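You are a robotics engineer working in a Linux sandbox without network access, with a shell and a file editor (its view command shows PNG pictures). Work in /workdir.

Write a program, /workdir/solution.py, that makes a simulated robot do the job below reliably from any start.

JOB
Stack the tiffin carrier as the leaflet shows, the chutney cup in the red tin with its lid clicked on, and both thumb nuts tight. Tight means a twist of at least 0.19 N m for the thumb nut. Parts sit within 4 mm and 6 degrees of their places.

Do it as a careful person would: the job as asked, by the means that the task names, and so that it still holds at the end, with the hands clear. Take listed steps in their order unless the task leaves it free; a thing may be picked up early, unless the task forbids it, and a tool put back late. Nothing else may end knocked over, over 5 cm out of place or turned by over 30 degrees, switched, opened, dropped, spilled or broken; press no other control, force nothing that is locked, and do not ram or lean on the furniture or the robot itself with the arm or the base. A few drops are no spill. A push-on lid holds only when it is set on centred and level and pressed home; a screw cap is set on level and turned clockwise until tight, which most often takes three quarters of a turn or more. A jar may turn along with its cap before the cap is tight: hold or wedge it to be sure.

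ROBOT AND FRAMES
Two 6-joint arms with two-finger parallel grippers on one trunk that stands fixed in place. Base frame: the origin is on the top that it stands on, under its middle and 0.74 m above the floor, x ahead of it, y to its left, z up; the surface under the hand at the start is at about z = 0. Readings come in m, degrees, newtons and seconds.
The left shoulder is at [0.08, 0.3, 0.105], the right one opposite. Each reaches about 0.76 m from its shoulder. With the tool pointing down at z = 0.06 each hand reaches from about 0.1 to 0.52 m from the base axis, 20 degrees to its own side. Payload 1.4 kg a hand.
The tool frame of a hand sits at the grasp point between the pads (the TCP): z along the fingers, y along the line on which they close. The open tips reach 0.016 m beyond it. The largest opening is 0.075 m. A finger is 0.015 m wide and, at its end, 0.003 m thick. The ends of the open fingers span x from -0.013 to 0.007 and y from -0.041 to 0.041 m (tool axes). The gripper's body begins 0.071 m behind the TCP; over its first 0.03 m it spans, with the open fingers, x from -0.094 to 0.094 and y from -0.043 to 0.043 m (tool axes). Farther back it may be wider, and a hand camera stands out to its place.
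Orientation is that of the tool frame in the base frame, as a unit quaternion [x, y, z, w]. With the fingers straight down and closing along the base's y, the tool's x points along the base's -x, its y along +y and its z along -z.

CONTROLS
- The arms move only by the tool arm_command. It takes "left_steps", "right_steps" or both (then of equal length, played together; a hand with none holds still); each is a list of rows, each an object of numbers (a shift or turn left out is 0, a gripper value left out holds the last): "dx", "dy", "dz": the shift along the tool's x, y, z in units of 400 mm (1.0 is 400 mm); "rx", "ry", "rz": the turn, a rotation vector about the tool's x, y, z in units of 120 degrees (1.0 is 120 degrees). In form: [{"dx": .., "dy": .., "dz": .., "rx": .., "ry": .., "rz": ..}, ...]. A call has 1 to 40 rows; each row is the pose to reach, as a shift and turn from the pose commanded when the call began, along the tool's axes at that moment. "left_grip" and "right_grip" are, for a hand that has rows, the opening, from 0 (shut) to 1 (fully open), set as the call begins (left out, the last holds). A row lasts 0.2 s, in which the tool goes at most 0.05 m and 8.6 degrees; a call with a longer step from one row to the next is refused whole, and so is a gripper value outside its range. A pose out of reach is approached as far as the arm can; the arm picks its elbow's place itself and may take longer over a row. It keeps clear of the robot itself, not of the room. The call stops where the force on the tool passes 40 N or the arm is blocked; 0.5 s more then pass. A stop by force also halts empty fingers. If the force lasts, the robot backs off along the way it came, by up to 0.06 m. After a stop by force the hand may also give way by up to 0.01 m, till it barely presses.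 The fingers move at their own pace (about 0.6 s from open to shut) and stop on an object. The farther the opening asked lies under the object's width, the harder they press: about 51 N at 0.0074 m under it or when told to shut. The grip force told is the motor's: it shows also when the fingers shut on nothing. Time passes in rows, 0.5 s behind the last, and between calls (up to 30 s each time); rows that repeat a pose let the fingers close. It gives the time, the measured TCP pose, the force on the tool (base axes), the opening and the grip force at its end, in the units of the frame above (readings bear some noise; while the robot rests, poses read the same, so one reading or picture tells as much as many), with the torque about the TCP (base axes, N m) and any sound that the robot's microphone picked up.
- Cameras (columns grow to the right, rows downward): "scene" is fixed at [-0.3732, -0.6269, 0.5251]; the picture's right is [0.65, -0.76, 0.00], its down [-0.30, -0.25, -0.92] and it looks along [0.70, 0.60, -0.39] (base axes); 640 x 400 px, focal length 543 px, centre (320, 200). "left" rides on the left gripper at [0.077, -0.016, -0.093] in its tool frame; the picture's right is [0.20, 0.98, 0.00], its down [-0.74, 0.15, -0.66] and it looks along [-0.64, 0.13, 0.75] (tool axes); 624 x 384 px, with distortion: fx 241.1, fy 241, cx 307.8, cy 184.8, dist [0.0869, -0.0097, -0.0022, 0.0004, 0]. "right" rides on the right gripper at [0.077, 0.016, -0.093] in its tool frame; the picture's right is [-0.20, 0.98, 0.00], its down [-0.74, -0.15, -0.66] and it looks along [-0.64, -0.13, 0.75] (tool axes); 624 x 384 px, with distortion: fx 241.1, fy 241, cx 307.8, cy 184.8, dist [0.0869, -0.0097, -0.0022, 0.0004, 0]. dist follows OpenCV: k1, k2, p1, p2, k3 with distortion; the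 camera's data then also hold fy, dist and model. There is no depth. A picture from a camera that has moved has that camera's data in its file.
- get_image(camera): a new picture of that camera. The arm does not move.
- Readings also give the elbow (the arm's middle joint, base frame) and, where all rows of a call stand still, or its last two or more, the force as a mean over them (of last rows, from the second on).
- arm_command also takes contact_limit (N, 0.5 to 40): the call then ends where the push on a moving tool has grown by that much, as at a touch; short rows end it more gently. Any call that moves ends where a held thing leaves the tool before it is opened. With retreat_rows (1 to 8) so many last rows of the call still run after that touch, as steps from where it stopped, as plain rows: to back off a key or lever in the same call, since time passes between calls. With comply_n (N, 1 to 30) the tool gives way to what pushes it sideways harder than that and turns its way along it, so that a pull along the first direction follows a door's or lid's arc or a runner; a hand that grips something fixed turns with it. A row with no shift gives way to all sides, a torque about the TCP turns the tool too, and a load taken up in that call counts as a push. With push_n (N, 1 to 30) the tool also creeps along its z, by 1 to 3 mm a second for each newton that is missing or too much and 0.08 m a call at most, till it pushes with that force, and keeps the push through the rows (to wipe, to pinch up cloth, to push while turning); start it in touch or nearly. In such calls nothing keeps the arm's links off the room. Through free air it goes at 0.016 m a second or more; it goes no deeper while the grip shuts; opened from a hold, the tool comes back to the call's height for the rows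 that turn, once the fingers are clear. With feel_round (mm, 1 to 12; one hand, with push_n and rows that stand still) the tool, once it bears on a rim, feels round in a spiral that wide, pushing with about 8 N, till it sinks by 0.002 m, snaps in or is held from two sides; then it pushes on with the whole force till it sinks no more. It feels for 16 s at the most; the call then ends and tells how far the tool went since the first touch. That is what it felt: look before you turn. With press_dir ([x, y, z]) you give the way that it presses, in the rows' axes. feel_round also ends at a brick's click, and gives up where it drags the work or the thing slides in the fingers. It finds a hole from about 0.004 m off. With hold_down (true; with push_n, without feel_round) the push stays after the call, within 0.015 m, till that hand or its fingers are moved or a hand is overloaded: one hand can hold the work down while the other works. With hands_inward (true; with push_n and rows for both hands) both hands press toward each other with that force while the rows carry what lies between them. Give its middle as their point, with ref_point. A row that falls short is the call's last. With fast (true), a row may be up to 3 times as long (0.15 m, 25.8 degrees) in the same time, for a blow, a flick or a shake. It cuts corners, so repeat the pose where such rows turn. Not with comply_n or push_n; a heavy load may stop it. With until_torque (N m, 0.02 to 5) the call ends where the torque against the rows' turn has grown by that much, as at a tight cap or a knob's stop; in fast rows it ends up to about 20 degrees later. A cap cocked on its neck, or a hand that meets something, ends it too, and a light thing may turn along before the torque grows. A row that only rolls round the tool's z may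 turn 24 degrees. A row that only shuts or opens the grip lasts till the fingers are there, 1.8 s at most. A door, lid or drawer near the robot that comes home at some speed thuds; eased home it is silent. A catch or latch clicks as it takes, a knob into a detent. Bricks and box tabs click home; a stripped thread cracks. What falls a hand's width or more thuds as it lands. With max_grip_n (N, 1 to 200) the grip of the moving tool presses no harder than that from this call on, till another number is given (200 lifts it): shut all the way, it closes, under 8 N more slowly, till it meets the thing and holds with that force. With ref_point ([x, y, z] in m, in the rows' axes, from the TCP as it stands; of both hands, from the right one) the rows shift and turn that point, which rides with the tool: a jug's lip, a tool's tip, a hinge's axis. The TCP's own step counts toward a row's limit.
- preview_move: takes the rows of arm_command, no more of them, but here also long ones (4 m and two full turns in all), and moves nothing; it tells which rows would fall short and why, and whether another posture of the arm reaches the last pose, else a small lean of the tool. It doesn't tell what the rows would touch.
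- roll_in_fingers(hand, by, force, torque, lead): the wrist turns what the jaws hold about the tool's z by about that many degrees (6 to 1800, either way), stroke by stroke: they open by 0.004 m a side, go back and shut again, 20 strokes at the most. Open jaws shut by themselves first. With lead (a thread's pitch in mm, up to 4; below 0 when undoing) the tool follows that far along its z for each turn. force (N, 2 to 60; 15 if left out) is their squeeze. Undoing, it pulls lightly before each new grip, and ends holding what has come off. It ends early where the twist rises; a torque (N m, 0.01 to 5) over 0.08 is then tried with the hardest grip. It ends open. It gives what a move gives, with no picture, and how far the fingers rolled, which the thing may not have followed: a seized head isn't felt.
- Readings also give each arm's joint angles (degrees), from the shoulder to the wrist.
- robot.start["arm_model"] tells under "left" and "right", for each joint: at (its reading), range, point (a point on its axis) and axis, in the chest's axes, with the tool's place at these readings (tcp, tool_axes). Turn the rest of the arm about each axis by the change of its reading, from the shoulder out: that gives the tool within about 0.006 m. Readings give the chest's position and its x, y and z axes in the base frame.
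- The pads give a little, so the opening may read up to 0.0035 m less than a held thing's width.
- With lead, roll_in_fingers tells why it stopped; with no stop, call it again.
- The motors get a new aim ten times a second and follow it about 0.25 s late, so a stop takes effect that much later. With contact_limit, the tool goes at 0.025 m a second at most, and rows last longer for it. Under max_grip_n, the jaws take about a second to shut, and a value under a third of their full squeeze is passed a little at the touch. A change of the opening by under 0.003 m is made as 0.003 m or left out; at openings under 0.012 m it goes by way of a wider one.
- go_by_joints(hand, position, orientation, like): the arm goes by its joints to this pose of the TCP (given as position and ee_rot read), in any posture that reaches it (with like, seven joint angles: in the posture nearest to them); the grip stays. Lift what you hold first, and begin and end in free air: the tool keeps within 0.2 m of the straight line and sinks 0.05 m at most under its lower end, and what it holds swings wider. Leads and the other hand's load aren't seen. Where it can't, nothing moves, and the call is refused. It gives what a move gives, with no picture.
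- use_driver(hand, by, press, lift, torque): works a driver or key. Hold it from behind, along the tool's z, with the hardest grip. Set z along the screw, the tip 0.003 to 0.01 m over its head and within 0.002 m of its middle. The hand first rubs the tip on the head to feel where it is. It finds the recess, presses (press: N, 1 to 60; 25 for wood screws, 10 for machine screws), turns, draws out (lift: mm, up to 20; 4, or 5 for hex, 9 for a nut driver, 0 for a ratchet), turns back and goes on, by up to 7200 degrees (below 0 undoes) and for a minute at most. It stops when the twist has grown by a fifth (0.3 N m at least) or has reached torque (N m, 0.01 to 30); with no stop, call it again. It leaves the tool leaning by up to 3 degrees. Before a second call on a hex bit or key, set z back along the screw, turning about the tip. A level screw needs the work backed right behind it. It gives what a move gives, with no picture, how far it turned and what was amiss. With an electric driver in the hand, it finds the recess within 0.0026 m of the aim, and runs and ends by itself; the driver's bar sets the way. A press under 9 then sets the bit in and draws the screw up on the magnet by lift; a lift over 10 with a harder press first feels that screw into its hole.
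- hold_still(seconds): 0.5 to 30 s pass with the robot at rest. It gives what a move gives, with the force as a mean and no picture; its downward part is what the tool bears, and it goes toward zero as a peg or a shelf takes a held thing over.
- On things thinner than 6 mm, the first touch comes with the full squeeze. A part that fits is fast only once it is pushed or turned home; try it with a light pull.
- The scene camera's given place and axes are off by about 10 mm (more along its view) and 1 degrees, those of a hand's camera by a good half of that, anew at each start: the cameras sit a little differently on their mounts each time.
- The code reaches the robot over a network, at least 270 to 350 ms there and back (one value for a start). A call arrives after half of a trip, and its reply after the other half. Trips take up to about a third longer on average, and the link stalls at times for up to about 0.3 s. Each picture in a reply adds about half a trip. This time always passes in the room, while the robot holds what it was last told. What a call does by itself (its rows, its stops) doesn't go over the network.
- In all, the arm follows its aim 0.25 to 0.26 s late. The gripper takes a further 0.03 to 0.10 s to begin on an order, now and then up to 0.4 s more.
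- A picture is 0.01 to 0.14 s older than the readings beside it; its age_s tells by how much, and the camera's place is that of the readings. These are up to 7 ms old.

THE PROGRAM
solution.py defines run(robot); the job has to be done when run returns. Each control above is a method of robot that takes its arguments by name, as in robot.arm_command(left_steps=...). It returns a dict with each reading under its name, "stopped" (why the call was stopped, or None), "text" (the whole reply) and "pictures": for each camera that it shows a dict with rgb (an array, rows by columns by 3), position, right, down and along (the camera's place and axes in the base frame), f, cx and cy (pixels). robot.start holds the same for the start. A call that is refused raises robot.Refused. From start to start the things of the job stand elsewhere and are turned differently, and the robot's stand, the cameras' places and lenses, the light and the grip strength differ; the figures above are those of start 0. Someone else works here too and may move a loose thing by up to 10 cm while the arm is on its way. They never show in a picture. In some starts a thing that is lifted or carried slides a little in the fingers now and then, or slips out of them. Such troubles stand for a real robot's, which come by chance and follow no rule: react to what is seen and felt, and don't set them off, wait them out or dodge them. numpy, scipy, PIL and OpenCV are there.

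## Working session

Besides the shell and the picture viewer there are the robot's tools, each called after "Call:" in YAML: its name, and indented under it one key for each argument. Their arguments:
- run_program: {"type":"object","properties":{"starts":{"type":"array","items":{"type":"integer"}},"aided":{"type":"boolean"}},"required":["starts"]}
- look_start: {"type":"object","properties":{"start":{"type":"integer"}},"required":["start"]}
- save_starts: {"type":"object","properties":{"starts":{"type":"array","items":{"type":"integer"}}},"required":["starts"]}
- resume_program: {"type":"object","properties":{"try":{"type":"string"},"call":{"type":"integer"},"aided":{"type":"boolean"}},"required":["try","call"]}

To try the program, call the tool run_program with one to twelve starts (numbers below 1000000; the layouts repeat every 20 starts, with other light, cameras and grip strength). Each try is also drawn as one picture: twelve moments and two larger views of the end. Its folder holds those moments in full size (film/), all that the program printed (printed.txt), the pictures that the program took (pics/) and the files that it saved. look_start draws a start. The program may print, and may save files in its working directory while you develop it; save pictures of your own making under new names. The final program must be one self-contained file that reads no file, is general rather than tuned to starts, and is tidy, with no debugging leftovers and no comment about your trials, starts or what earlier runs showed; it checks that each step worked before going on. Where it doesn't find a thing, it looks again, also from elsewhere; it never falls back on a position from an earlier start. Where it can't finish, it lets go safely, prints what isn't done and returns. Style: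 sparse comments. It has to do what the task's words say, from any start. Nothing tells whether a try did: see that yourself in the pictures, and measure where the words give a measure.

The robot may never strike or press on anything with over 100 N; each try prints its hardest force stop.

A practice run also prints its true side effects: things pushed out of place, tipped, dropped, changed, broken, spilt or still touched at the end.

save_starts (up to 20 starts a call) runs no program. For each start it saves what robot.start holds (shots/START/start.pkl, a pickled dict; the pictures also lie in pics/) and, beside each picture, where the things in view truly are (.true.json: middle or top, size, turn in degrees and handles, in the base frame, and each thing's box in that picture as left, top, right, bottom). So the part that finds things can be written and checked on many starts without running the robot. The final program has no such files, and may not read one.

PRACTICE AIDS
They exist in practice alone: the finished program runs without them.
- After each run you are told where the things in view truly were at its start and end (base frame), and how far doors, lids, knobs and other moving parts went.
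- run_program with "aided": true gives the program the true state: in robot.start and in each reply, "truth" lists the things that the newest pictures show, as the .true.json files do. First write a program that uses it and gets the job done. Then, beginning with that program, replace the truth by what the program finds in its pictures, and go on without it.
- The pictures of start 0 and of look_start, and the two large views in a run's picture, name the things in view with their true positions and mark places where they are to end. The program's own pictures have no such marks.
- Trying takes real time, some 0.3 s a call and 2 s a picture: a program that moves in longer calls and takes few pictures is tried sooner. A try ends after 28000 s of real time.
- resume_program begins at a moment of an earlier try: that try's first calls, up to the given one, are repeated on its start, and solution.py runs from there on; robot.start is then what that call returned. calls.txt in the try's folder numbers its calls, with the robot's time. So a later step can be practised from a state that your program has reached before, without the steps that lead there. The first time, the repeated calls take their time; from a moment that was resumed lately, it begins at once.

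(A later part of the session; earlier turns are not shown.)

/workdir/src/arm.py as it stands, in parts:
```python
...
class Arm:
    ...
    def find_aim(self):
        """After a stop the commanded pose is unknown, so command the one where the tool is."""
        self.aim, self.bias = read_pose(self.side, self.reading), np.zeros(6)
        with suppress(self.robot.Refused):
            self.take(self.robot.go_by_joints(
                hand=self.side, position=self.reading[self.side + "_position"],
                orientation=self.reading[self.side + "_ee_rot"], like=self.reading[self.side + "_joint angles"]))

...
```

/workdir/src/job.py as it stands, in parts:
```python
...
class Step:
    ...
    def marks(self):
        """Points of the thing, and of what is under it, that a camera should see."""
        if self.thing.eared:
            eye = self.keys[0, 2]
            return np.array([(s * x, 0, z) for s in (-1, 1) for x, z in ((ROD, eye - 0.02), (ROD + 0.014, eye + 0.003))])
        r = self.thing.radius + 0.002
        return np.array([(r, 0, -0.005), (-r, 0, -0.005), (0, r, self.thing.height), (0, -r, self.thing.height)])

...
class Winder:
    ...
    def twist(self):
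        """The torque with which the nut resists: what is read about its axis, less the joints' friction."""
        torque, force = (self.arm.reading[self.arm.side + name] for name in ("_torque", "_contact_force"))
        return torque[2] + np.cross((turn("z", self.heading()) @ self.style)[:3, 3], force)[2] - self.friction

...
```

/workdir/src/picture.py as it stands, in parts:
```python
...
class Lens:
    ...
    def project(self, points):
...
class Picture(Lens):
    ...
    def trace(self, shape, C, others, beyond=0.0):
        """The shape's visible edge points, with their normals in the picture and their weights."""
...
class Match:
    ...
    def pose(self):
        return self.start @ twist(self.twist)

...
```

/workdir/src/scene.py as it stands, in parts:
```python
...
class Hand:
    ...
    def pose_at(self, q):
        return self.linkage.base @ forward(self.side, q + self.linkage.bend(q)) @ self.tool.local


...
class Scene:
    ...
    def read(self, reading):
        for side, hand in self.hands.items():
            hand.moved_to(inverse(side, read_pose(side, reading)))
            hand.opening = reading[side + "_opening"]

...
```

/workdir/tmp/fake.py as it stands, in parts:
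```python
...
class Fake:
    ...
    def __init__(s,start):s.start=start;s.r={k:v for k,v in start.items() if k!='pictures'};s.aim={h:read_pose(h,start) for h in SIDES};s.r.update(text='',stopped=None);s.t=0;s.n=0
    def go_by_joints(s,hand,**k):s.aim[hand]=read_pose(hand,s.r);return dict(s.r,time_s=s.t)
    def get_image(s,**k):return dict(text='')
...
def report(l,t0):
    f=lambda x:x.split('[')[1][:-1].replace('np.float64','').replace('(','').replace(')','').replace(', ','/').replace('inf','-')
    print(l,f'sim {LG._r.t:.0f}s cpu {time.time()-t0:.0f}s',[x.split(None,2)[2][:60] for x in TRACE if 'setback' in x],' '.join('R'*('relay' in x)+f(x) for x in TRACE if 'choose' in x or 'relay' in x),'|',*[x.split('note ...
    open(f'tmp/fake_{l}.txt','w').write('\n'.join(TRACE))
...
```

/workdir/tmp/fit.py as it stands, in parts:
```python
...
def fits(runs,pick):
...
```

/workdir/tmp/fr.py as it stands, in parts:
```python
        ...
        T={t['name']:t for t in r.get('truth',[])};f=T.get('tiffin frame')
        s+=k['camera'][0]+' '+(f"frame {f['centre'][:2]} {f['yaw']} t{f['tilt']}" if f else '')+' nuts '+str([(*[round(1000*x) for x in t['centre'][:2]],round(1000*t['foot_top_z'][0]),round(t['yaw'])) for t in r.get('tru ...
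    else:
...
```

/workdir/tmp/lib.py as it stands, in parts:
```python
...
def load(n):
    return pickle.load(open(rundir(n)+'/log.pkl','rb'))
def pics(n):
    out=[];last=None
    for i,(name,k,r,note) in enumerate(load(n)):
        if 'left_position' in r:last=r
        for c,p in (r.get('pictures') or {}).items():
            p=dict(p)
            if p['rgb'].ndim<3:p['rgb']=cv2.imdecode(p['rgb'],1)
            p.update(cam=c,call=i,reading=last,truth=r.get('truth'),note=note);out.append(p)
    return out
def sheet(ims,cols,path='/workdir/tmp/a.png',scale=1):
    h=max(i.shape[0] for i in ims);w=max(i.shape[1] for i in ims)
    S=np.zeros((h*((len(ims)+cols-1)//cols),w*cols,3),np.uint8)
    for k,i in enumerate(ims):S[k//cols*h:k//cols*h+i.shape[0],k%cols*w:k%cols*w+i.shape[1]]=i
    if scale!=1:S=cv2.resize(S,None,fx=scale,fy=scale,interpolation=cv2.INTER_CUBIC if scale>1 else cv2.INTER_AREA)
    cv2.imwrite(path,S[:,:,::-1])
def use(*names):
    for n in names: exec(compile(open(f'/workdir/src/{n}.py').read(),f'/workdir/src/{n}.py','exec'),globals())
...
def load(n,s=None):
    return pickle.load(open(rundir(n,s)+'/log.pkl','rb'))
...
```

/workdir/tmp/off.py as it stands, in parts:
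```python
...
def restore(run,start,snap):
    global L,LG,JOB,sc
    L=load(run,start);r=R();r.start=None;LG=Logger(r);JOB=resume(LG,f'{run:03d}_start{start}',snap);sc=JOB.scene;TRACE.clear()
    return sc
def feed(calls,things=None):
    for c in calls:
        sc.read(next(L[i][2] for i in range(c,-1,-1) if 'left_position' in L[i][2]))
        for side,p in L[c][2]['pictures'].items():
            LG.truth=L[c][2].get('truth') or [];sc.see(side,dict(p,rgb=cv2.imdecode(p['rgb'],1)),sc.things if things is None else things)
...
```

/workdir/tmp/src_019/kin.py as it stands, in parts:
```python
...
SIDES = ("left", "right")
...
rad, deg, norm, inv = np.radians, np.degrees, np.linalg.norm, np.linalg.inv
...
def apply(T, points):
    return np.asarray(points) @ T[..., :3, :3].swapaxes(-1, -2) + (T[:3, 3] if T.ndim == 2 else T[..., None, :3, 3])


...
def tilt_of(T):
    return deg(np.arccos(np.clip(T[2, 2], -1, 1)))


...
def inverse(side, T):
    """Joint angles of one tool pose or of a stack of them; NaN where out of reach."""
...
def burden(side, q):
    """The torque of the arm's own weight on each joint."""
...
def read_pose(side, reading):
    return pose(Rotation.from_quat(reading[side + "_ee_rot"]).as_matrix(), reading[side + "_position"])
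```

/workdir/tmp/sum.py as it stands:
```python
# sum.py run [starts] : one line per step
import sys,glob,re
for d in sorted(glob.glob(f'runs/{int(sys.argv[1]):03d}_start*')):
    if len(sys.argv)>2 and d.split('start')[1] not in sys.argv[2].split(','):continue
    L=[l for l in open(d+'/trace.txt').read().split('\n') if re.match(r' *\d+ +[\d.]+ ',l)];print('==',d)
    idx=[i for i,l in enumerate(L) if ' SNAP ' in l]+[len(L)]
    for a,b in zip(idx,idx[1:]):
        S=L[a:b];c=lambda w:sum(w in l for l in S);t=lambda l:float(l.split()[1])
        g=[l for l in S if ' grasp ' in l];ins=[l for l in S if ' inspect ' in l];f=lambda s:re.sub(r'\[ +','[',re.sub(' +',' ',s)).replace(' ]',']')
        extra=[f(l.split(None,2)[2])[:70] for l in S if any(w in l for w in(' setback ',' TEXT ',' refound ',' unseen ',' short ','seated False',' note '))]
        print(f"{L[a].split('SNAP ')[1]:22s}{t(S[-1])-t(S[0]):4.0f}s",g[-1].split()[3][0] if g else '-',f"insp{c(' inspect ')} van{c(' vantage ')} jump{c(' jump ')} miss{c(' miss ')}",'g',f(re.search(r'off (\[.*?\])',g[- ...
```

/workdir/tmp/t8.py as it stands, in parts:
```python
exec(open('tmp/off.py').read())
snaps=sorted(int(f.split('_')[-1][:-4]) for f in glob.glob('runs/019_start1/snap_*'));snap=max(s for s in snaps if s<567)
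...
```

```bash
cd /workdir; cat > tmp/fq.py <<'E'
exec(open('tmp/off.py').read())
import sys
run,st,a,b=map(int,sys.argv[1:5]);side=sys.argv[5]
snap=max(s for s in(int(f.split('_')[-1][:-4]) for f in glob.glob(f'runs/{run:03d}_start{st}/snap_*')) if s<=a);restore(run,st,snap);H=sc.hands[side]
aim=JOB.arms[SIDES.index(side)].aim;nuts=None;np.set_printoptions(precision=1,suppress=True)
for i in range(snap+1,b+1):
    n,k,r,_=L[i]
    if r.get('truth'):nuts=[np.r_[t['centre'][:2],t['foot_top_z'][0]] for t in r['truth'] if t['name']=='thumb nut'] or nuts
    if n=='go_by_joints' and k['hand']==side:aim=pose(Rotation.from_quat(k['orientation']).as_matrix(),k['position'])
    if side+'_steps' in k:
        v=np.array([k[side+'_steps'][-1][c] for c in('dx','dy','dz','rx','ry','rz')]);aim=aim@twist(v*np.repeat([.4,rad(120)],3))
        if i>=a:
            q=inverse(side,read_pose(side,r));qa=inverse(side,aim);T=H.pose_at(q);c=apply(T,(0.001,0,.0135));nut=min(nuts,key=lambda p:norm(p-c))
            print(i,f"n{len(k[side+'_steps']):2d} g{k.get(side+'_grip',np.nan)*75:.0f} o{r[side+'_opening']*1000:.1f} q",q,'aim-q',qa-q,'load',burden(side,q)[1:5],'tip-nut',(c-nut)*1000,f'lean {180-tilt_of(T):.0f}')
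E
python tmp/fq.py 20 0 749 768 right | sed -E 's/ +/ /g; s/\[ /[/g'; python tmp/fq.py 20 0 749 768 left | sed -E 's/ +/ /g; s/\[ /[/g'
```

```text
749 n12 g38 o37.8 q [28.3 22.5 61.8 65.4 -43.9 -57.2] aim-q [-0.4 1.1 -0.6 0.6 -1.1 -1.1] load [8. 4.9 0.6 0.3] tip-nut [6.1 9. 10.7] lean 50
751 n 5 g0 o25.6 q [28.1 21.6 63. 64.8 -44.6 -57.6] aim-q [-0.5 -1.8 1.3 -1. -0.4 -0.7] load [7.9 4.9 0.6 0.3] tip-nut [4.9 8.4 11.7] lean 51
752 n11 gnan o25.6 q [33.4 5.8 86.9 35.8 -24.4 -22.6] aim-q [0.3 -1.7 1.1 -0.9 1.8 0.8] load [6.3 5.5 1.1 0.1] tip-nut [7.9 8.7 10.9] lean 51
753 n10 gnan o25.6 q [40.3 1.7 92.2 29.6 0. -0.7] aim-q [0.6 -1.5 1.1 -1.1 1.5 1. ] load [5.9 5.7 1.2 -0. ] tip-nut [10.8 6.9 10.5] lean 50
754 n13 g38 o37.6 q [27.9 21.4 63.6 65.4 -44.1 -58.4] aim-q [-0.2 1.3 -1.3 0.6 -1.1 -0.3] load [7.9 4.9 0.6 0.3] tip-nut [5.4 6.2 9. ] lean 50
756 n 5 g0 o25.2 q [27.7 20.8 64.5 64.7 -44.9 -58.5] aim-q [-0.4 -1.4 0.5 -0.5 -0.5 -0.8] load [7.8 5. 0.6 0.3] tip-nut [5.2 6.5 10.9] lean 51
757 n10 gnan o24.6 q [32.4 5.7 86.6 38. -26.5 -25.6] aim-q [0.5 -1.6 1.3 -2.1 1.8 1.3] load [6.3 5.5 1. 0.2] tip-nut [6.3 6.8 9.7] lean 50
758 n10 gnan o24.6 q [39. 1. 92.6 30.8 -3.7 -4.1] aim-q [0.7 -1.4 1.3 -2.3 1.8 1.5] load [5.8 5.6 1.2 0. ] tip-nut [9.1 5.1 9.2] lean 49
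759 n13 g38 o37.6 q [27.8 20.9 64.2 65.1 -44.1 -58.1] aim-q [-0.5 1.1 -1. 0.8 -1.2 -0.9] load [7.8 4.9 0.6 0.3] tip-nut [7. 8.2 9.4] lean 50
761 n 5 g0 o25.6 q [27.7 20.2 65.2 64.5 -44.7 -58.1] aim-q [-0.3 -2. 1.4 -1. -0.5 -0.1] load [7.7 5. 0.6 0.3] tip-nut [5.3 8.2 11.3] lean 51
762 n10 gnan o25.6 q [28.6 13. 75.7 52.9 -39.1 -45.6] aim-q [0.8 -1.4 0.9 -1.8 0.9 1.2] load [7. 5.2 0.8 0.3] tip-nut [4.3 10.4 10.4] lean 50
763 n10 gnan o24.6 q [30.5 8.1 82.6 44.1 -32.2 -34.1] aim-q [0.7 -1.5 1.4 -2.2 0.7 1.1] load [6.5 5.4 0.9 0.2] tip-nut [6.1 10.2 10.4] lean 50
764 n 6 gnan o24.6 q [32.3 4. 88.2 37.9 -24.7 -24.5] aim-q [1. -1.1 1. -2.5 1.2 1.6] load [6.1 5.5 1. 0.1] tip-nut [7.6 9.6 9.9] lean 49
765 n 6 gnan o24.6 q [34.5 1.8 91.2 34. -17.3 -16.9] aim-q [0.9 -1. 0.9 -2.2 0.7 1.3] load [5.8 5.6 1.1 0.1] tip-nut [9.1 9. 9.8] lean 49
766 n12 g38 o37.6 q [35. 1.8 91.4 32.3 -17.1 -16.1] aim-q [0.4 1.2 -0.2 -0.5 0.6 0.5] load [5.9 5.6 1.1 0.1] tip-nut [10.6 15.2 12.4] lean 51
768 n 5 g0 o0.0 q [34.3 0.4 91.8 32.6 -17.8 -16.6] aim-q [-0.5 -1.1 1.8 1.6 -0.7 -0.9] load [5.7 5.6 1.1 0.1] tip-nut [8.9 9.5 19.6] lean 52
749 n12 g38 o37.8 q [-67. -3.9 94.3 52.4 -39.3 -43.9] aim-q [-0.4 0.7 -1.4 1.2 -1.1 -0.7] load [4.7 5.2 0.8 0.3] tip-nut [10.4 4. 6.2] lean 50
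751 n 5 g0 o25.8 q [-67.5 -3.3 93.6 53.2 -39.9 -45.3] aim-q [-0.6 0.9 -1.5 1. -0.9 -0.2] load [4.7 5.2 0.8 0.3] tip-nut [8.6 -0.9 5.5] lean 50
752 n11 gnan o25.8 q [-59.5 -13.5 105.2 35.4 -14.4 -12.6] aim-q [0.6 -1.6 0.9 -0.7 0.6 1.1] load [3.7 5.6 1.1 0.1] tip-nut [8.3 -2. 7.2] lean 50
753 n10 gnan o25.8 q [-49.1 -14.3 106.3 34.5 13.3 11.1] aim-q [0.6 0.3 -1.4 1.8 0.3 0.9] load [3.6 5.6 1.1 -0.1] tip-nut [6. -3. 6.2] lean 50
754 n13 g38 o37.8 q [-67.7 -3.2 93.4 53.3 -39.5 -44.8] aim-q [-0.4 0.8 -1.2 0.8 -1.3 -0.7] load [4.7 5.2 0.8 0.3] tip-nut [9.1 3.8 6.5] lean 49
756 n 5 g0 o24.8 q [-68. -3. 93.2 53.5 -39.7 -45.3] aim-q [-0.6 1. -1.4 0.8 -1.3 -0.5] load [4.8 5.2 0.8 0.3] tip-nut [8.2 -1.6 6.8] lean 50
757 n10 gnan o24.8 q [-59.6 -13.8 105.4 35.6 -14. -12.3] aim-q [0.4 -1.1 0.6 -1. 0.3 0.8] load [3.6 5.6 1.1 0.1] tip-nut [8.2 -0.9 7.3] lean 50
758 n10 gnan o24.8 q [-49.5 -14.5 106.1 35.1 12.4 10.4] aim-q [0.3 0.7 -1.4 1. 0.7 1.2] load [3.5 5.6 1.1 -0.1] tip-nut [6.3 -2.5 6.4] lean 50
759 n13 g38 o37.8 q [-68.2 -3. 93.3 53.2 -39.9 -45.2] aim-q [-0.3 1.1 -1.7 1.3 -1.2 -0.8] load [4.8 5.2 0.8 0.3] tip-nut [9.6 0.3 6.2] lean 50
761 n 5 g0 o25.8 q [-68.4 -2.8 93.1 53.5 -40. -45.7] aim-q [-0.9 0.7 -1.5 1.7 -1.4 -0.9] load [4.8 5.2 0.8 0.3] tip-nut [8.1 -1. 6.4] lean 50
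762 n10 gnan o25.8 q [-61.2 -13.2 104.9 36.8 -19.7 -17.4] aim-q [-0. -1.3 0.5 -0.7 1.8 2.2] load [3.7 5.5 1.1 0.1] tip-nut [7.3 -3.4 6.7] lean 50
763 n10 gnan o25.8 q [-51.3 -15.3 107. 34.1 6.3 5.8] aim-q [-0.1 0.4 -1.4 1.5 1.7 1.6] load [3.5 5.6 1.1 -0. ] tip-nut [6.1 -3.1 5.7] lean 50
764 n 6 gnan o25.8 q [-49.5 -14.8 106.2 35.7 10.8 9.8] aim-q [-0.2 0.3 -1. 0.5 1.8 1.4] load [3.5 5.6 1.1 -0.1] tip-nut [5.4 -3.1 5.6] lean 49
765 n 6 gnan o25.8 q [-50.1 -14.9 106.2 35.6 9.8 9.1] aim-q [-1.1 -1.3 1. -1.9 -0.6 -1. ] load [3.5 5.6 1.1 -0.1] tip-nut [4.2 -4. 6.3] lean 49
766 n12 g38 o37.8 q [-68.5 -2.8 92.9 54.1 -40. -45.6] aim-q [-0.7 0.7 -1.2 0.9 -1.5 -1.2] load [4.8 5.2 0.7 0.3] tip-nut [4.6 -3.8 6.4] lean 49
768 n 5 g0 o24.8 q [-68.2 -3.2 93.3 54.1 -40.4 -45.2] aim-q [0.3 -1.7 1. -1.3 1. 0.6] load [4.7 5.2 0.7 0.3] tip-nut [7.7 0.9 7.1] lean 50
```

```bash
cd /workdir; python tmp/sum.py 20 3 | cut -c1-330; awk '$1>=555' runs/020_start3/trace.txt | grep -E 'note|setback|wound|short|TEXT|refound|jump' | sed -E 's/ +/ /g; s/\[ /[/g' | cut -c1-230 | awk '!/wound/ || (n++%5==0)' | head -60
```

```text
== runs/020_start3
green tin 33           108s r insp9 van3 jump1 miss0 g [1. 0.9 0. -0. 0.1 0.2] [-0.5 0.1 3.8 -0.4 -0.2 -0.1]
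blue tin 72            116s l insp11 van2 jump0 miss1 g [-1.4 0.1 -0.2 -0. -0.1 0.] [0.6 0.3 46.5 -0.2 0.2 -0.]
yellow tin 121         111s r insp10 van2 jump1 miss0 g [0.2 0.9 -0. -0.1 -0. 0.3] [-1.1 0.2 88.4 -0.3 -0.6 0.1]
red tin 166            101s l insp9 van2 jump0 miss0 g [-0.6 -0. 0.4 0.4 0.3 0.1] [-0.6 -0.8 130. 0. 0.2 -0.1]
chutney cup 207        106s r insp11 van3 jump0 miss0 g [-0.9 0.6 -0.2 -0. -0.2 0.] [0.3 0.2 8.4 0.2 1.2 0.]
cup lid 255            128s r insp12 van2 jump0 miss0 g [-0. -0.9 0.8 0.2 0.2 -0.1] [0.6 -0.5 16.9 -0.8 -0.3 -0.1] TEXT heard: snap
tiffin lid 313          73s r insp7 van2 jump3 miss0 g [0. -0.3 -0.1 0. 0.3 0.2] [0.9 -0.2 172.7 0.6 -0.3 -0.1]
handle 350             235s r insp35 van6 jump4 miss1 g [-0.4 0.5 0.5 0.3 0.1 0.2] [0.1 -0.2 198.1 -1. -0. -0.6] setback the handle doesn't go in
first thumb nut 476     91s l insp8 van2 jump0 miss0 g [0.4 -0.3 0.7 0.2 0. -0.1] [-0.6 0.6 207. 0.4 -3.2 -84.3] note first stroke 85.0
second thumb nut 515   113s r insp6 van3 jump0 miss1 g [0.1 -0.6 0.1 0.1 0.2 0.] [-0. -0.1 207.4 2. 0.3 -90.2] note first stroke 90.0
tightening the nuts 555 917s - insp12 van69 jump0 miss142 g  [0.4 -0. 201.8 -0.1 -0.8 -84.3] note sweeps [(-0.066, -10, -110, 55), (0.066, -275, -375, 35)] note friction [[0.04, 0.1, 0.11], [0.11, 0.1, 0.08]] note twisted | l by 36 tw 0.21 sur 0.00 h 202.2 F[3.9 -5.9 0.8] Tz 0.2 note twisted | l by 10 tw 0.23 sur 0.01 h 202.1 F[
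 559 1292.5 note sweeps [(-0.066, -10, -110, 55), (0.066, -275, -375, 35)]
 570 1320.6 wound l h 207.5 [354, -20, 208, 222, -157, 0] F[-6.3 1.1 -0.9] Tz 0.11 o 25.9 g 16 r h 207.2 [362, -151, 208, 222, 151, 0] F[-2.8 -3.3 -0.8] Tz 0.12 o 26.2 g 16 | frame [358.6 -85.5 0.7 -86.7 0.6] [358, -85, 0, 213, -8
 585 1372.7 wound l h 206.2 [352, -18, 206, 221, 69, 0] F[-6.9 0.7 -0.2] Tz 0.08 o 25.2 g 13 r h 206.1 [361, -150, 206, 221, 22, 0] F[-1.5 -3.3 0.1] Tz 0.15 o 25.2 g 14 | frame [359.1 -84.2 0.8 -87.7 0.6] [356, -84, 0, 213, -86, 0
 600 1424.4 wound l h 204.9 [353, -17, 205, 219, -63, 0] F[-6.1 0.4 -0.2] Tz 0.09 o 25.9 g 16 r h 204.9 [358, -149, 205, 219, -115, 0] F[-2.2 -4.3 -3.8] Tz 0.09 o 25.7 g 15 | frame [355.5 -83.8 0.9 -88.6 0.6] [355, -83, 0, 213, -8
 615 1476.1 wound l h 203.7 [351, -18, 203, 218, 165, 0] F[-6.4 1.8 0.1] Tz 0.07 o 26.2 g 15 r h 203.7 [355, -150, 203, 218, 110, 0] F[-2.5 -3.3 -0.1] Tz 0.12 o 26.2 g 16 | frame [354.3 -85.3 0.9 -88.3 0.6] [353, -84, 0, 213, -88,
 630 1527.8 wound l h 202.3 [353, -18, 202, 217, 35, 0] F[-6. 0.7 0.2] Tz 0.14 o 25.4 g 10 r h 202.2 [352, -150, 202, 217, -14, 0] F[-2. -4.2 -0.1] Tz 0.17 o 25.2 g 12 | frame [352.4 -85.2 1. -89.8 0.6] [352, -84, 0, 213, -90, 0]
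 635 1541.9 note friction [[0.04, 0.1, 0.11], [0.11, 0.1, 0.08]]
 639 1551.9 note twisted | l by 36 tw 0.21 sur 0.00 h 202.2 F[3.9 -5.9 0.8] Tz 0.28 o 25.2 g 56 | r by 36 tw 0.18 sur 0.00 h 202.0 F[1.4 -0.3 3.7] Tz 0.27 o 25.2 g 56
 640 1554.2 note twisted | l by 10 tw 0.23 sur 0.01 h 202.1 F[-1.6 -0.2 -0.1] Tz 0.30 o 25.2 g 56 | r by 14 tw 0.21 sur 0.00 h 202.0 F[0.9 -1.1 4.5] Tz 0.30 o 25.2 g 56
 641 1556.5 note twisted | l by 8 tw 0.22 sur 0.01 h 202.1 F[-1.5 -0.3 -0.5] Tz 0.29 o 25.2 g 56 | r by 10 tw 0.32 sur 0.10 h 201.9 F[0.3 -0.1 4.5] Tz 0.42 o 25.2 g 56
 642 1558.6 note twisted | l by 8 tw 0.30 sur 0.09 h 202.1 F[-2.4 0.3 0.9] Tz 0.37 o 25.2 g 56 | r by 0 tw -0.10 sur 0.10 h 201.9 F[-4.3 0.7 4.9] Tz 0.01 o 25.2 g 57
 646 1566.5 note twisted | l by 8 tw 0.06 sur 0.00 h 202.1 F[0.8 -3.2 2.6] Tz 0.13 o 25.0 g 56 | r by 8 tw -0.01 sur 0.00 h 201.9 F[2.8 0.2 1.9] Tz 0.08 o 25.0 g 56
 647 1568.6 note twisted | l by 8 tw 0.23 sur 0.01 h 202.0 F[3.8 -5. 1.8] Tz 0.29 o 24.7 g 56 | r by 8 tw 0.15 sur 0.00 h 201.9 F[2.7 0.8 1.8] Tz 0.24 o 24.7 g 56
 648 1570.6 note twisted | l by 8 tw 0.27 sur 0.06 h 202.0 F[4.1 -6.7 0.9] Tz 0.33 o 24.7 g 56 | r by 8 tw 0.14 sur 0.00 h 201.9 F[0.4 1.3 1.8] Tz 0.24 o 24.7 g 56
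 649 1572.7 note twisted | l by 8 tw 0.30 sur 0.14 h 202.0 F[5.7 -6.8 1.4] Tz 0.37 o 24.7 g 56 | r by 8 tw 0.24 sur 0.02 h 201.8 F[0.7 -0.3 2.3] Tz 0.33 o 24.7 g 56
 650 1574.8 note twisted | l by 0 tw -0.07 sur 0.14 h 202.0 F[4.1 -1.9 -1.9] Tz 0.01 o 24.7 g 56 | r by 8 tw 0.31 sur 0.10 h 201.8 F[1.8 0.5 3.8] Tz 0.40 o 24.7 g 56
 651 1574.8 note truth [373, -26, 202, 217, -33, 0] [332, -151, 202, 216, -89, 0] [352, -89, 0, 213, -108, 0]
 655 1580.6 note truth [385, -31, 202, 216, -41, 0] [337, -154, 202, 216, -92, 0] [361, -92, 0, 213, -111, 0]
 656 1583.2 note probe | l -18.4 tw 0.00 F[1.3 -5. 3.3] Tz 0.06 o 0.0 g 43 | r -281.6 tw 0.22 F[3.2 0.3 1. ] Tz 0.31 o 24.7 g 56
 657 1583.2 note truth [397, -34, 202, 216, -47, 0] [336, -152, 202, 216, -99, 0] [366, -93, 0, 213, -117, 0]
 658 1585.8 note probe | l -26.3 tw -0.04 F[1.6 -4. 2.4] Tz 0.03 o 0.0 g 43 | r -287.2 tw 0.19 F[2.6 1.4 1.7] Tz 0.28 o 24.7 g 56
 659 1585.8 note truth [406, -36, 202, 217, -52, 0] [336, -148, 202, 217, -104, 0] [371, -92, 0, 213, -122, 0]
 660 1588.4 note probe | l -34.2 tw -0.01 F[2. -3.7 2.4] Tz 0.06 o 0.0 g 42 | r -292.5 tw 0.25 F[3.3 2.7 1.1] Tz 0.34 o 24.7 g 56
 661 1588.4 note truth [416, -40, 202, 217, -57, 0] [336, -145, 202, 217, -110, 0] [376, -92, 0, 214, -127, 0]
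 662 1591.0 note probe | l -42.1 tw -0.02 F[2.6 -4.4 2.2] Tz 0.05 o 0.0 g 43 | r -298.0 tw 0.13 F[2.9 3.2 1. ] Tz 0.22 o 24.7 g 56
 663 1591.0 note truth [425, -45, 203, 218, -62, 1] [337, -144, 202, 217, -115, 1] [380, -93, 0, 215, -132, 1]
 664 1593.6 note probe | l -49.9 tw -0.02 F[-3.5 2.4 -2.9] Tz 0.05 o 0.0 g 43 | r -302.8 tw 0.20 F[4.3 2.9 1.4] Tz 0.29 o 24.7 g 55
 665 1593.6 note truth [433, -50, 203, 218, -66, 1] [337, -141, 202, 217, -120, 1] [385, -94, -1, 215, -136, 1]
 666 1596.2 note probe | l -57.8 tw -0.01 F[-3.7 2.4 -3.6] Tz 0.06 o 0.0 g 43 | r -307.4 tw 0.24 F[3.9 3.6 1.8] Tz 0.33 o 24.7 g 56
 667 1596.2 note truth [440, -56, 204, 219, -70, 1] [339, -140, 202, 217, -125, 1] [389, -96, -1, 216, -140, 1]
 668 1598.8 note probe | l -65.7 tw 0.01 F[-3.5 1.9 -4. ] Tz 0.08 o 0.0 g 43 | r -312.0 tw 0.24 F[3.4 3.8 1.3] Tz 0.34 o 24.7 g 56
 669 1598.8 note truth [446, -62, 203, 219, -74, 1] [339, -139, 202, 217, -129, 1] [392, -98, -1, 216, -144, 1]
 670 1601.4 note probe | l -73.6 tw 0.04 F[-4.1 2.2 -3.5] Tz 0.10 o 0.0 g 43 | r -316.8 tw 0.23 F[4.6 3.8 1.1] Tz 0.33 o 24.7 g 56
 671 1601.4 note truth [452, -69, 204, 219, -78, 1] [340, -138, 202, 217, -134, 1] [396, -101, -1, 216, -148, 1]
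 672 1604.0 note probe | l -81.7 tw 0.00 F[-4.5 1. -3.6] Tz 0.06 o 0.0 g 43 | r -321.3 tw 0.24 F[5.3 3.5 1.9] Tz 0.34 o 24.7 g 56
 673 1604.0 note truth [458, -76, 204, 219, -82, 1] [341, -137, 202, 218, -138, 1] [399, -104, -1, 217, -152, 1]
 680 1611.2 setback the carrier is out of sight
 688 1630.9 note sweeps [(-0.066, -20, -104, 60), (0.066, -280, -364, 35)]
 692 1642.6 setback the carrier is out of sight
 701 1665.4 setback the first thumb nut isn't in its place
 710 1692.9 note orient 1 [0.01, -0.0, 1.0] [(-7, 0.18, 0.0), (0, 0, 0), (0, 0, 0)]
 710 1692.9 note orient 1 [0.0, -0.01, 1.0] [(-7, 0.19, 0.0), (0, 0, 0), (0, 0, 0)]
 710 1692.9 note orient 90 [0.87, 0.5, 0.0] [(-1, 0.36, 0.87), (-10, 0.01, 0.0), (-12, 0.02, 0.0)]
 724 1769.4 note orient 1 [0.01, -0.0, 1.0] [(0, 0, 0), (0, 0, 0), (0, 0, 0)]
 724 1769.4 note orient 1 [0.0, -0.01, 1.0] [(0, 0, 0), (0, 0, 0), (0, 0, 0)]
 724 1769.4 note orient 90 [-0.71, -0.71, 0.0] [(0, 0.38, 0.46), (-3, 0.38, 0.0), (-9, 0.22, 0.29)]
 741 1837.5 note orient 1 [0.01, -0.0, 1.0] [(0, 0, 0), (0, 0, 0), (0, 0, 0)]
 741 1837.5 note orient 1 [0.0, -0.01, 1.0] [(0, 0, 0), (0, 0, 0), (0, 0, 0)]
 741 1837.5 note orient 36 [0.57, -0.15, 0.81] [(4, 0.57, 0.73), (1, 0.52, 0.0), (-5, 0.27, 0.0)]
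 780 1971.2 note orient 1 [0.01, -0.0, 1.0] [(0, 0, 0), (0, 0, 0), (0, 0, 0)]
 780 1971.2 note orient 1 [0.0, -0.01, 1.0] [(0, 0, 0), (0, 0, 0), (0, 0, 0)]
 780 1971.2 note orient 90 [0.26, 0.97, 0.0] [(2, 0.48, 0.62), (-1, 0.37, 0.47), (-5, 0.27, 0.25)]
 791 2020.7 note orient 1 [0.01, -0.0, 1.0] [(-3, 0.35, 0.0), (0, 0, 0), (0, 0, 0)]
 791 2020.7 note orient 90 [-0.5, -0.87, 0.0] [(0, 0.41, 0.5), (-2, 0.35, 0.09), (-4, 0.25, 0.0)]
 791 2020.7 note orient 90 [0.26, 0.97, 0.0] [(-1, 0.36, 0.32), (-3, 0.31, 0.21), (-3, 0.31, 0.21)]
 805 2074.9 note orient 1 [0.01, -0.0, 1.0] [(0, 0, 0), (0, 0, 0), (0, 0, 0)]
 805 2074.9 note orient 1 [0.0, -0.01, 1.0] [(0, 0, 0), (0, 0, 0), (0, 0, 0)]
 805 2074.9 note orient 90 [-0.87, 0.5, 0.0] [(-4, 0.26, 0.17), (-4, 0.29, 0.0), (-4, 0.29, 0.0)]
 829 2141.1 note orient 1 [0.01, -0.0, 1.0] [(0, 0, 0), (0, 0, 0), (0, 0, 0)]
 829 2141.1 note orient 1 [0.0, -0.01, 1.0] [(0, 0, 0), (0, 0, 0), (0, 0, 0)]
```

```bash
cd /workdir; cat > tmp/tb.py <<'E'
exec(open('tmp/lib.py').read())
import sys
for run,st,end in((20,3,651),(20,0,765)):
    L=load(run,st);marks=[(int(l.split()[0]),' '.join(l.split()[3:-1])) for l in open(f'runs/{run:03d}_start{st}/trace.txt') if ' SNAP ' in l];marks=[(0,'survey')]+marks+[(end,'')];t0=0
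    for (a,name),(b,_) in zip(marks,marks[1:]):
        C=L[a+1:b+1];rows=sum(max(len(k.get('left_steps',[])),len(k.get('right_steps',[]))) for n,k,r,_ in C);calls=sum(n=='arm_command' for n,*_ in C);pics=sum(n=='get_image' for n,*_ in C);t=max(r.get('time_s',0) for _,_,r,_ in C)
        print(f'{name:20s} {t-t0:5.0f}s rows {rows*.2:4.0f} calls {calls:3d} ({calls*.87:3.0f}s) pics {pics:3d} ({pics*.55:3.0f}s) rest {t-t0-rows*.2-calls*.87-pics*.55:4.0f}');t0=t
E
python tmp/tb.py; grep -c . runs/020_start3/calls.txt; sed -n '100,112p' runs/020_start3/calls.txt | cut -c1-150
```

```text
survey                 104s rows   69 calls  21 ( 18s) pics  12 (  7s) rest   10
green tin              108s rows   53 calls  19 ( 17s) pics  20 ( 11s) rest   28
blue tin               116s rows   68 calls  23 ( 20s) pics  26 ( 14s) rest   13
yellow tin             111s rows   64 calls  22 ( 19s) pics  23 ( 13s) rest   15
red tin                101s rows   57 calls  20 ( 17s) pics  21 ( 12s) rest   15
chutney cup            106s rows   61 calls  23 ( 20s) pics  25 ( 14s) rest   11
cup lid                128s rows   72 calls  29 ( 25s) pics  29 ( 16s) rest   15
tiffin lid              73s rows   39 calls  19 ( 17s) pics  18 ( 10s) rest    8
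handle                 235s rows  122 calls  52 ( 45s) pics  74 ( 41s) rest   27
first thumb nut         91s rows   54 calls  19 ( 17s) pics  20 ( 11s) rest   10
second thumb nut       113s rows   72 calls  25 ( 22s) pics  15 (  8s) rest   11
tightening the nuts    289s rows  206 calls  64 ( 56s) pics  32 ( 18s) rest   10
survey                 322s rows  219 calls  54 ( 47s) pics  31 ( 17s) rest   39
green tin              128s rows   77 calls  28 ( 24s) pics  29 ( 16s) rest   11
blue tin               126s rows   76 calls  27 ( 23s) pics  28 ( 15s) rest   11
yellow tin             103s rows   61 calls  22 ( 19s) pics  24 ( 13s) rest   10
red tin                104s rows   57 calls  24 ( 21s) pics  27 ( 15s) rest   11
chutney cup             80s rows   40 calls  20 ( 17s) pics  24 ( 13s) rest    9
cup lid                109s rows   66 calls  26 ( 23s) pics  23 ( 13s) rest    8
tiffin lid             116s rows   69 calls  25 ( 22s) pics  27 ( 15s) rest   11
handle                  88s rows   53 calls  20 ( 17s) pics  22 ( 12s) rest    6
first thumb nut        104s rows   63 calls  24 ( 21s) pics  22 ( 12s) rest    8
second thumb nut       167s rows   93 calls  38 ( 33s) pics  47 ( 26s) rest   15
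tightening the nuts    384s rows  258 calls 104 ( 90s) pics  49 ( 27s) rest    8
856
100 287.7 s get_image
101 292.0 s arm_command
102 292.4 s get_image
103 293.3 s get_image
104 297.7 s arm_command
105 298.0 s get_image
106 299.0 s get_image
107 303.5 s arm_command
108 303.8 s get_image
109 304.8 s get_image
110 309.0 s arm_command
111 309.3 s get_image
112 310.3 s get_image
```

```bash
cd /workdir; for s in 5 6; do echo == $s; grep -E 'HELD|DROP|FAIL|setback|refound|relay|short|TEXT' runs/020_start$s/trace.txt | sed -E 's/ +/ /g; s/\[ /[/g; s/np.float64//g; s/thumb //; s/note //' | cut -c1-135 | head -75; done
```

```text
== 5
 38 138.9 refound blue tin [256. 270. 4. -25. 0.] [256, 272, 4, 52, 157, 0]
 42 147.6 HELD first nut [212.8 136.6 90.4 -0.1 1.5] [212, 137, 89, 104, -89, 1]
 43 156.6 DROP first nut [225.7 108.7 104.1 -120.4 12.3]
 43 157.8 TEXT heard: thud
 51 178.0 refound first nut [222.9 104.5 5.1 0. 1.4] [222, 104, 4, 19, 153, 0]
 62 219.5 HELD first nut [220.7 -11.1 222.5 41.4 0.2] [217, -11, 220, 235, -166, 1]
 64 227.4 DROP first nut [234.1 89.8 119.9 167.1 58.5]
 64 228.7 TEXT heard: thud
 72 241.8 refound first nut [233.8 89.4 10.5 167.8 49. ] [234, 95, -3, 34, -32, 47]
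 82 274.8 HELD first nut [220.7 -10.5 224.4 49.2 0.1] [217, -10, 222, 238, -152, 2]
 83 278.5 DROP first nut [233.3 90.4 148.7 88.8 9.9]
 83 280.2 TEXT heard: thud
 92 300.8 refound first nut [205.8 128.2 1.3 -0.1 2.4] [205, 129, 4, 19, -166, 180]
 107 356.8 HELD first nut [221.8 -13.5 224.5 79.1 0.6] [219, -14, 224, 241, -94, 177]
 108 361.0 DROP first nut [228.6 98.3 182.3 64.4 21.7]
 108 362.3 TEXT heard: thud
 116 388.1 refound second nut [260. 116. 4. 0. 0.] [259, 116, 4, 19, -50, 0]
 119 397.5 refound first nut [258. 119.2 19.8 0.2 38.1] [259, 116, 4, 19, -50, 0]
 124 423.9 refound first nut [277.4 138. 3.4 0. 2.4] [275, 138, 4, 19, -74, 0]
 124 423.9 setback the first nut has been moved
 135 455.7 HELD first nut [223.6 -14.6 224.8 56.6 0.8] [219, -15, 220, 235, -21, 1]
 136 463.3 DROP first nut [220.4 116.5 132.5 -25.2 11.9]
 136 464.6 TEXT heard: thud
 146 493.3 refound first nut [223.6 139.3 6.1 0. 2. ] [223, 140, 4, 19, -79, 0]
 155 524.5 HELD first nut [222.2 -12.1 223.9 -40.5 0.4] [219, -11, 221, 236, -115, 1]
 156 530.3 DROP first nut [234.2 88.3 129. 10.1 22.6]
 156 531.5 TEXT heard: thud
 166 560.3 refound first nut [225. 106.8 14.1 -41.9 87.8] [229, 112, 0, 34, 139, 90]
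 166 560.3 relay first nut [(inf), (inf)]
 177 596.2 HELD first nut [222.6 -12. 224. -100.9 0.5] [217, -12, 221, 237, 151, 3]
 178 600.8 DROP first nut [230.1 99.2 92.1 -93.2 40.8]
 188 622.8 HELD second nut [257.5 118.5 89.8 0.1 1.3] [256, 119, 89, 104, -50, 1]
 189 632.2 DROP second nut [258.5 110. 131.4 -77. 53. ]
 189 633.5 TEXT heard: thud
 197 650.6 refound second nut [230.6 98. 16.4 130. 90.8] [236, 103, -1, 35, 131, 90]
 206 682.9 HELD second nut [352.1 -36.7 224.8 49. 0.4] [350, -36, 225, 242, 14, 4]
 207 688.6 DROP second nut [258.2 114.8 159.1 45.2 4.2]
 207 689.9 TEXT heard: thud
 216 715.7 refound second nut [196.2 140.8 1. -0.1 2.1] [195, 140, 4, 19, -90, 180]
 230 766.5 HELD second nut [350.6 -38.4 219.5 -70.8 1.1] [346, -38, 219, 240, -161, 169]
 231 771.0 DROP second nut [257.7 104.7 156.5 -111.1 14.6]
 231 772.3 TEXT heard: thud
 242 803.7 refound second nut [252.3 101.2 0.1 0.1 2.9] [252, 102, 4, 19, 178, 180]
 252 843.0 setback the hand can't get to the second nut
 264 886.0 setback the fingers didn't get the second nut
 272 906.0 setback the hand can't get to the second nut
 282 945.1 setback the fingers didn't get the second nut
 293 982.0 TEXT heard: thud
 294 982.0 setback it slipped out of the fingers
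 302 1010.8 refound second nut [299.5 51.9 10.7 -0. 4.2] [298, 53, 14, 30, 37, 178]
 304 1024.5 refound blue tin [218. 242. 4. -10. 0.] [215, 234, 3, 58, 169, 2]
 304 1024.5 refound red tin [340. 268. 4. -67.5 0. ] [334, 263, 3, 58, -70, 2]
 304 1024.5 refound cup lid [290. 202. 4. 0. 0.] [287, 196, 8, 20, -76, 2]
 312 1051.1 HELD second nut [345.5 -45.7 224.2 -15.7 0.5] [341, -44, 228, 243, 22, 178]
 313 1058.7 DROP second nut [267.2 51.5 108.3 -105.9 2.2]
 323 1094.5 refound second nut [263. 52.6 9.2 0.1 2.6] [263, 51, 14, 29, -67, 178]
 335 1133.7 HELD second nut [353.1 -38. 221.6 18.8 1.7] [346, -39, 224, 242, -54, 176]
 336 1141.8 DROP second nut [260.6 105.3 197.5 -87.1 51.8]
 336 1143.0 TEXT heard: thud
 345 1171.5 refound second nut [279.3 48.6 9.3 0.1 3.9] [278, 49, 14, 30, 136, 178]
 350 1197.3 refound chutney cup [408. 238. 4. 0. 0.] [404, 231, 7, 34, 28, 2]
 352 1207.1 setback the second nut has been moved
 353 1212.6 relay second nut [(10.96), (12.4)]
 372 1269.7 relay second nut [(10.97), (11.64)]
 386 1300.1 relay second nut [(11.73), (12.68)]
 404 1342.2 relay second nut [(9.68), (12.3)]
 414 1372.0 setback the hand can't get to the second nut
 415 1374.6 relay second nut [(10.7), (12.5)]
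 417 1377.5 refound second nut [258.6 105.4 5.1 0. 6.5] [253, 103, 11, 27, 35, 178]
 417 1377.5 setback the second nut has been moved
 432 1432.1 HELD second nut [354.3 -38.9 221.9 4.1 1.1] [348, -42, 226, 245, 38, 172]
 433 1437.4 DROP second nut [270.1 53.5 184.5 -78. 47.3]
 433 1438.7 TEXT heard: thud
 445 1477.2 refound second nut [251.7 41. 9.8 -0. 1.7] [251, 40, 14, 30, -56, 178]
 445 1477.2 relay second nut [(1.53), (6.67)]
== 6
 42 140.3 HELD handle [299.9 -382. 60.1 98.5 1.2] [299, -384, 58, 100, -82, 1]
 43 145.1 DROP handle [299.7 -375.6 106.1 148.9 1.4]
 43 146.4 TEXT heard: thud
 49 162.1 refound handle [298.9 -375.6 4.3 148.5 1. ] [298, -377, 4, 45, -31, 0]
 60 198.5 HELD handle [312.7 12.3 218.9 -79.2 1.4] [310, 13, 215, 260, 102, 2]
 62 208.1 DROP handle [298.1 -365.8 100. -103.6 4.5]
 70 231.7 refound handle [295.5 -366.2 4. 78.5 1. ] [294, -368, 4, 45, 78, 0]
 80 260.9 HELD handle [311.7 14. 220.2 101. 0.9] [310, 15, 217, 258, 101, 0]
 82 271.3 DROP handle [297.7 -373.4 117.9 75.7 11.7]
 96 302.7 HELD cup lid [385.2 188.5 94.3 -0. 2.1] [385, 186, 94, 104, -90, 0]
 97 307.9 DROP cup lid [361.7 129.7 142.2 -72.5 6.6]
 97 309.1 TEXT heard: thud
 106 329.9 refound cup lid [361.9 132. 8.7 0.9 20.8] [361, 127, -3, 31, -161, 22]
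 115 356.6 HELD cup lid [359.5 129.4 100.1 0.5 22.5] [358, 127, 88, 122, -160, 21]
 116 365.2 DROP cup lid [378.9 175.6 187.8 103.1 51.2]
 116 366.5 TEXT heard: thud
 124 384.0 refound cup lid [377.9 119.4 1.3 0. 5.1] [378, 117, -3, 27, 42, 163]
 134 411.5 HELD cup lid [377.2 119.5 98.1 -0.5 19.6] [378, 117, 87, 118, 42, 163]
 135 418.5 DROP cup lid [376.1 166.5 147.2 91.4 5.9]
 135 419.8 TEXT heard: thud
 145 439.5 HELD chutney cup [493.4 200.6 78. 0. 3. ] [491, 198, 78, 103, 74, 1]
 146 444.4 DROP chutney cup [447.1 151.4 156. -15.1 24.3]
 146 445.7 TEXT heard: thud
 155 471.5 refound chutney cup [449.8 162.2 3.2 -0. 1.6] [450, 160, 4, 28, 58, 0]
 168 504.5 HELD chutney cup [447.6 167. 79.8 -0. 3. ] [446, 165, 80, 104, 58, 0]
 169 508.0 DROP chutney cup [450.9 158.9 98.2 21.6 29. ]
 169 509.3 TEXT heard: thud
 177 522.6 refound chutney cup [443.4 163. 2.3 0. 1.5] [443, 160, 4, 28, 73, 0]
 189 551.4 HELD chutney cup [441.3 166.1 79.7 -0.5 2. ] [439, 163, 79, 104, 72, 0]
 190 556.1 DROP chutney cup [492.1 197.9 121.6 -23. 46.8]
 190 557.4 TEXT heard: thud
 202 584.7 HELD tiffin lid [467.3 -173.5 78.4 16.1 0.9] [465, -173, 76, 104, 16, 1]
 203 590.4 DROP tiffin lid [462.3 -167.2 120.3 77.8 2.3]
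 203 591.7 TEXT heard: thud
 209 605.9 refound tiffin lid [461. -167.2 3.8 77.5 1.1] [460, -168, 3, 32, 78, 1]
 222 642.8 HELD tiffin lid [312.7 15.4 223.2 102.1 0.3] [309, 17, 222, 248, 102, 1]
 223 649.5 DROP tiffin lid [455.5 -158.2 93.5 -7.4 8.4]
 235 676.5 HELD green tin [443.9 -383.4 53.6 -87.1 1.6] [439, -383, 51, 105, -88, 2]
 236 680.9 DROP green tin [435.1 -366.3 132.5 -121.1 15.2]
 236 682.2 TEXT heard: thud
 244 702.3 refound green tin [434.2 -367.2 2.5 59.7 0.2] [432, -368, 4, 52, -121, 0]
 254 728.0 HELD green tin [313. 12.9 220.9 102.1 0.6] [308, 15, 219, 270, -79, 1]
 255 735.3 DROP green tin [443.3 -380.2 103.1 24.3 5.3]
 261 750.0 refound green tin [443.3 -376.7 2.4 24.3 0.9] [442, -378, 4, 52, -156, 0]
 272 783.5 HELD green tin [311.3 14.9 222.2 102.4 0.7] [307, 16, 221, 270, -79, 1]
 273 791.7 DROP green tin [439.5 -366.3 136.3 -16.5 11.5]
 283 815.9 HELD first nut [318.1 188.1 89.7 -0.3 1.8] [317, 187, 88, 103, -92, 0]
 284 821.4 DROP first nut [317.7 169.2 140.7 -77. 6.9]
 284 822.7 TEXT heard: thud
 292 839.7 refound first nut [330.6 172.1 4.5 0. 1.4] [330, 171, 4, 19, -164, 0]
 301 870.7 HELD first nut [298.6 79.5 221.8 -55. 0.7] [294, 76, 220, 235, 141, 1]
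 302 876.1 DROP first nut [315.5 126.1 116.2 -101.9 23.6]
 302 877.3 TEXT heard: thud
 311 909.0 refound first nut [346.7 69.5 12.9 120.1 92.1] [353, 72, -5, 31, 119, 90]
 311 909.0 relay first nut [(inf), (10.06)]
 332 969.9 setback the first nut has rolled away
 332 969.9 setback no free way for the right arm
 341 1004.5 refound first nut [347.6 84.9 -3.7 0. 3.1] [346, 85, 0, 15, 88, 180]
 341 1004.5 relay first nut [(4.73), (inf)]
 354 1042.9 setback out of the left arm's reach
 354 1042.9 setback the first nut can't be set in place as it is held
 354 1042.9 setback there is no room to set the first nut down
 354 1042.9 setback there is no room to set the first nut down
 354 1042.9 setback there is no room to set the first nut down
 354 1042.9 FAILED first nut there is no room to set the first thumb nut down [372.8 104.7 70.4 -29.8 143.1] [376, 116, 61, 87, 61, 152
 359 1054.7 refound green tin [438.9 -360.2 1.9 -17.8 0.8] [438, -363, 4, 52, 162, 0]
 366 1074.8 refound chutney cup [495.3 207.5 2.1 -0. 1.3] [495, 205, 4, 28, 51, 0]
 373 1103.8 refound cup lid [377.1 168.6 5.2 0.1 1.1] [377, 168, 4, 14, 134, 180]
 377 1116.3 refound tiffin lid [453.9 -153.9 5.6 -7.2 5. ] [452, -157, 3, 39, -7, 5]
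 391 1170.4 refound handle [306.8 -378.2 13.1 76.3 95. ] [325, -385, -1, 26, 76, 98]
```

```bash
cd /workdir; grep -E 'note (orient|flip)' runs/020_start5/trace.txt | awk '$1==92||$1==216||$1==242||$1==146||$1==51||($1>92&&$1<108)' | cut -c1-150 | sed 's/ note//; s/first thumb nut//' | head -34; cat > tmp/cn.py <<'E'
exec(open('tmp/lib.py').read());use('kin','shapes','things','picture')
import sys
run,st=map(int,sys.argv[1:3]);L=load(run,st);F=pickle.load(open(f'runs/{run:03d}_start{st}/fits.pkl','rb'));ims=[];h=int(sys.argv[5]) if len(sys.argv)>5 else 35
for c in eval(sys.argv[3]):
    if L[c][0]!='get_image':continue
    side,p=next(iter(L[c][2]['pictures'].items()));rgb=cv2.imdecode(p['rgb'],1)
    f=[f for f in F if f['call']==c and sys.argv[4] in f['name']]
    if f:u=Lens(dict(p,rgb=rgb)).project(f[-1]['C'][None,:3,3]+f[-1]['C'][:3,2]*.008)[0].astype(int)
    else:continue
    im=cv2.resize(np.pad(rgb,((300,300),(300,300),(0,0)))[u[1]+300-h:u[1]+300+h,u[0]+300-h:u[0]+300+h],(210,210),interpolation=cv2.INTER_CUBIC);cv2.putText(im,f'{c}',(3,15),0,.5,(255,255,0));ims.append(im)
sheet(ims,6)
E
python tmp/cn.py 20 5 "[*range(92,104),*range(146,153)]" first
```

```text
  51  178.0 orient 2 [0.03, -0.01, 1.0] [(22, 0.78, 1.0), (29, 0.87, 1.0), (24, 0.84, 1.0)]
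  51  178.0 orient 0 [0.0, 0.0, 1.0] [(22, 0.78, 1.0), (29, 0.87, 1.0), (23, 0.83, 1.0)]
  51  178.0 orient 180 [0.0, -0.0, -1.0] [(9, 0.56, 1.0), (9, 0.56, 0.97), (10, 0.61, 0.88)]
  51  178.0 flip  0.78 0.0 0.0 0.0
  51  178.0 flip  0.86 0.0 0.0 0.0
  51  178.0 flip  0.83 0.0 0.0 0.0
  92  300.8 orient 0 [0.0, 0.0, 1.0] [(18, 0.8, 0.92), (18, 0.71, 0.92), (17, 0.69, 0.92)]
  92  300.8 orient 6 [-0.04, -0.1, 0.99] [(20, 0.82, 0.92), (17, 0.69, 0.92), (16, 0.69, 0.92)]
  92  300.8 orient 180 [0.0, -0.0, -1.0] [(14, 0.72, 0.89), (16, 0.65, 0.94), (16, 0.65, 0.88)]
  92  300.8 flip  0.81 0.0 0.0 0.0
  92  300.8 flip  0.68 0.0 0.0 0.0
  92  300.8 flip  0.68 0.0 0.0 0.0
  96  326.4 flip  0.68 0.0 0.0 0.0
  98  332.4 flip  0.61 0.0 0.0 0.0
 100  337.3 flip  0.62 0.0 0.0 0.0
 106  348.6 flip  0.69 0.07 0.06 0.06
 146  493.3 orient 0 [0.0, 0.0, 1.0] [(25, 0.86, 1.0), (21, 0.81, 1.0), (21, 0.8, 1.0)]
 146  493.3 orient 2 [0.02, 0.03, 1.0] [(25, 0.86, 1.0), (21, 0.8, 1.0), (21, 0.81, 1.0)]
 146  493.3 orient 180 [0.0, -0.0, -1.0] [(7, 0.54, 1.0), (10, 0.6, 1.0), (9, 0.6, 1.0)]
 146  493.3 flip  0.86 0.0 0.0 0.0
 146  493.3 flip  0.8 0.0 0.0 0.0
 146  493.3 flip  0.81 0.0 0.0 0.0
 216  715.7 orient 0 [0.0, 0.0, 1.0] [(12, 0.66, 0.88), (16, 0.69, 1.0), (17, 0.68, 0.96)]
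 216  715.7 orient 172 [-0.01, 0.13, -0.99] [(14, 0.66, 0.89), (13, 0.63, 0.97), (12, 0.62, 0.88)]
 216  715.7 orient 180 [0.0, -0.0, -1.0] [(11, 0.63, 0.89), (13, 0.64, 0.94), (15, 0.63, 0.88)]
 216  715.7 flip second thumb nut 0.66 0.0 0.0 0.0
 216  715.7 flip second thumb nut 0.65 0.0 0.0 0.0
 216  715.7 flip second thumb nut 0.68 0.0 0.0 0.0
 242  803.7 orient 0 [0.0, 0.0, 1.0] [(22, 0.81, 0.46), (11, 0.57, 1.0), (12, 0.58, 1.0)]
 242  803.7 orient 180 [0.0, -0.0, -1.0] [(19, 0.77, 1.0), (12, 0.57, 0.97), (9, 0.54, 0.84)]
 242  803.7 orient 179 [-0.01, -0.01, -1.0] [(20, 0.77, 1.0), (10, 0.55, 1.0), (10, 0.55, 0.84)]
 242  803.7 flip second thumb nut 0.82 0.0 0.0 0.0
 242  803.7 flip second thumb nut 0.54 0.0 0.0 0.0
 242  803.7 flip second thumb nut 0.51 0.0 0.0 0.0
```

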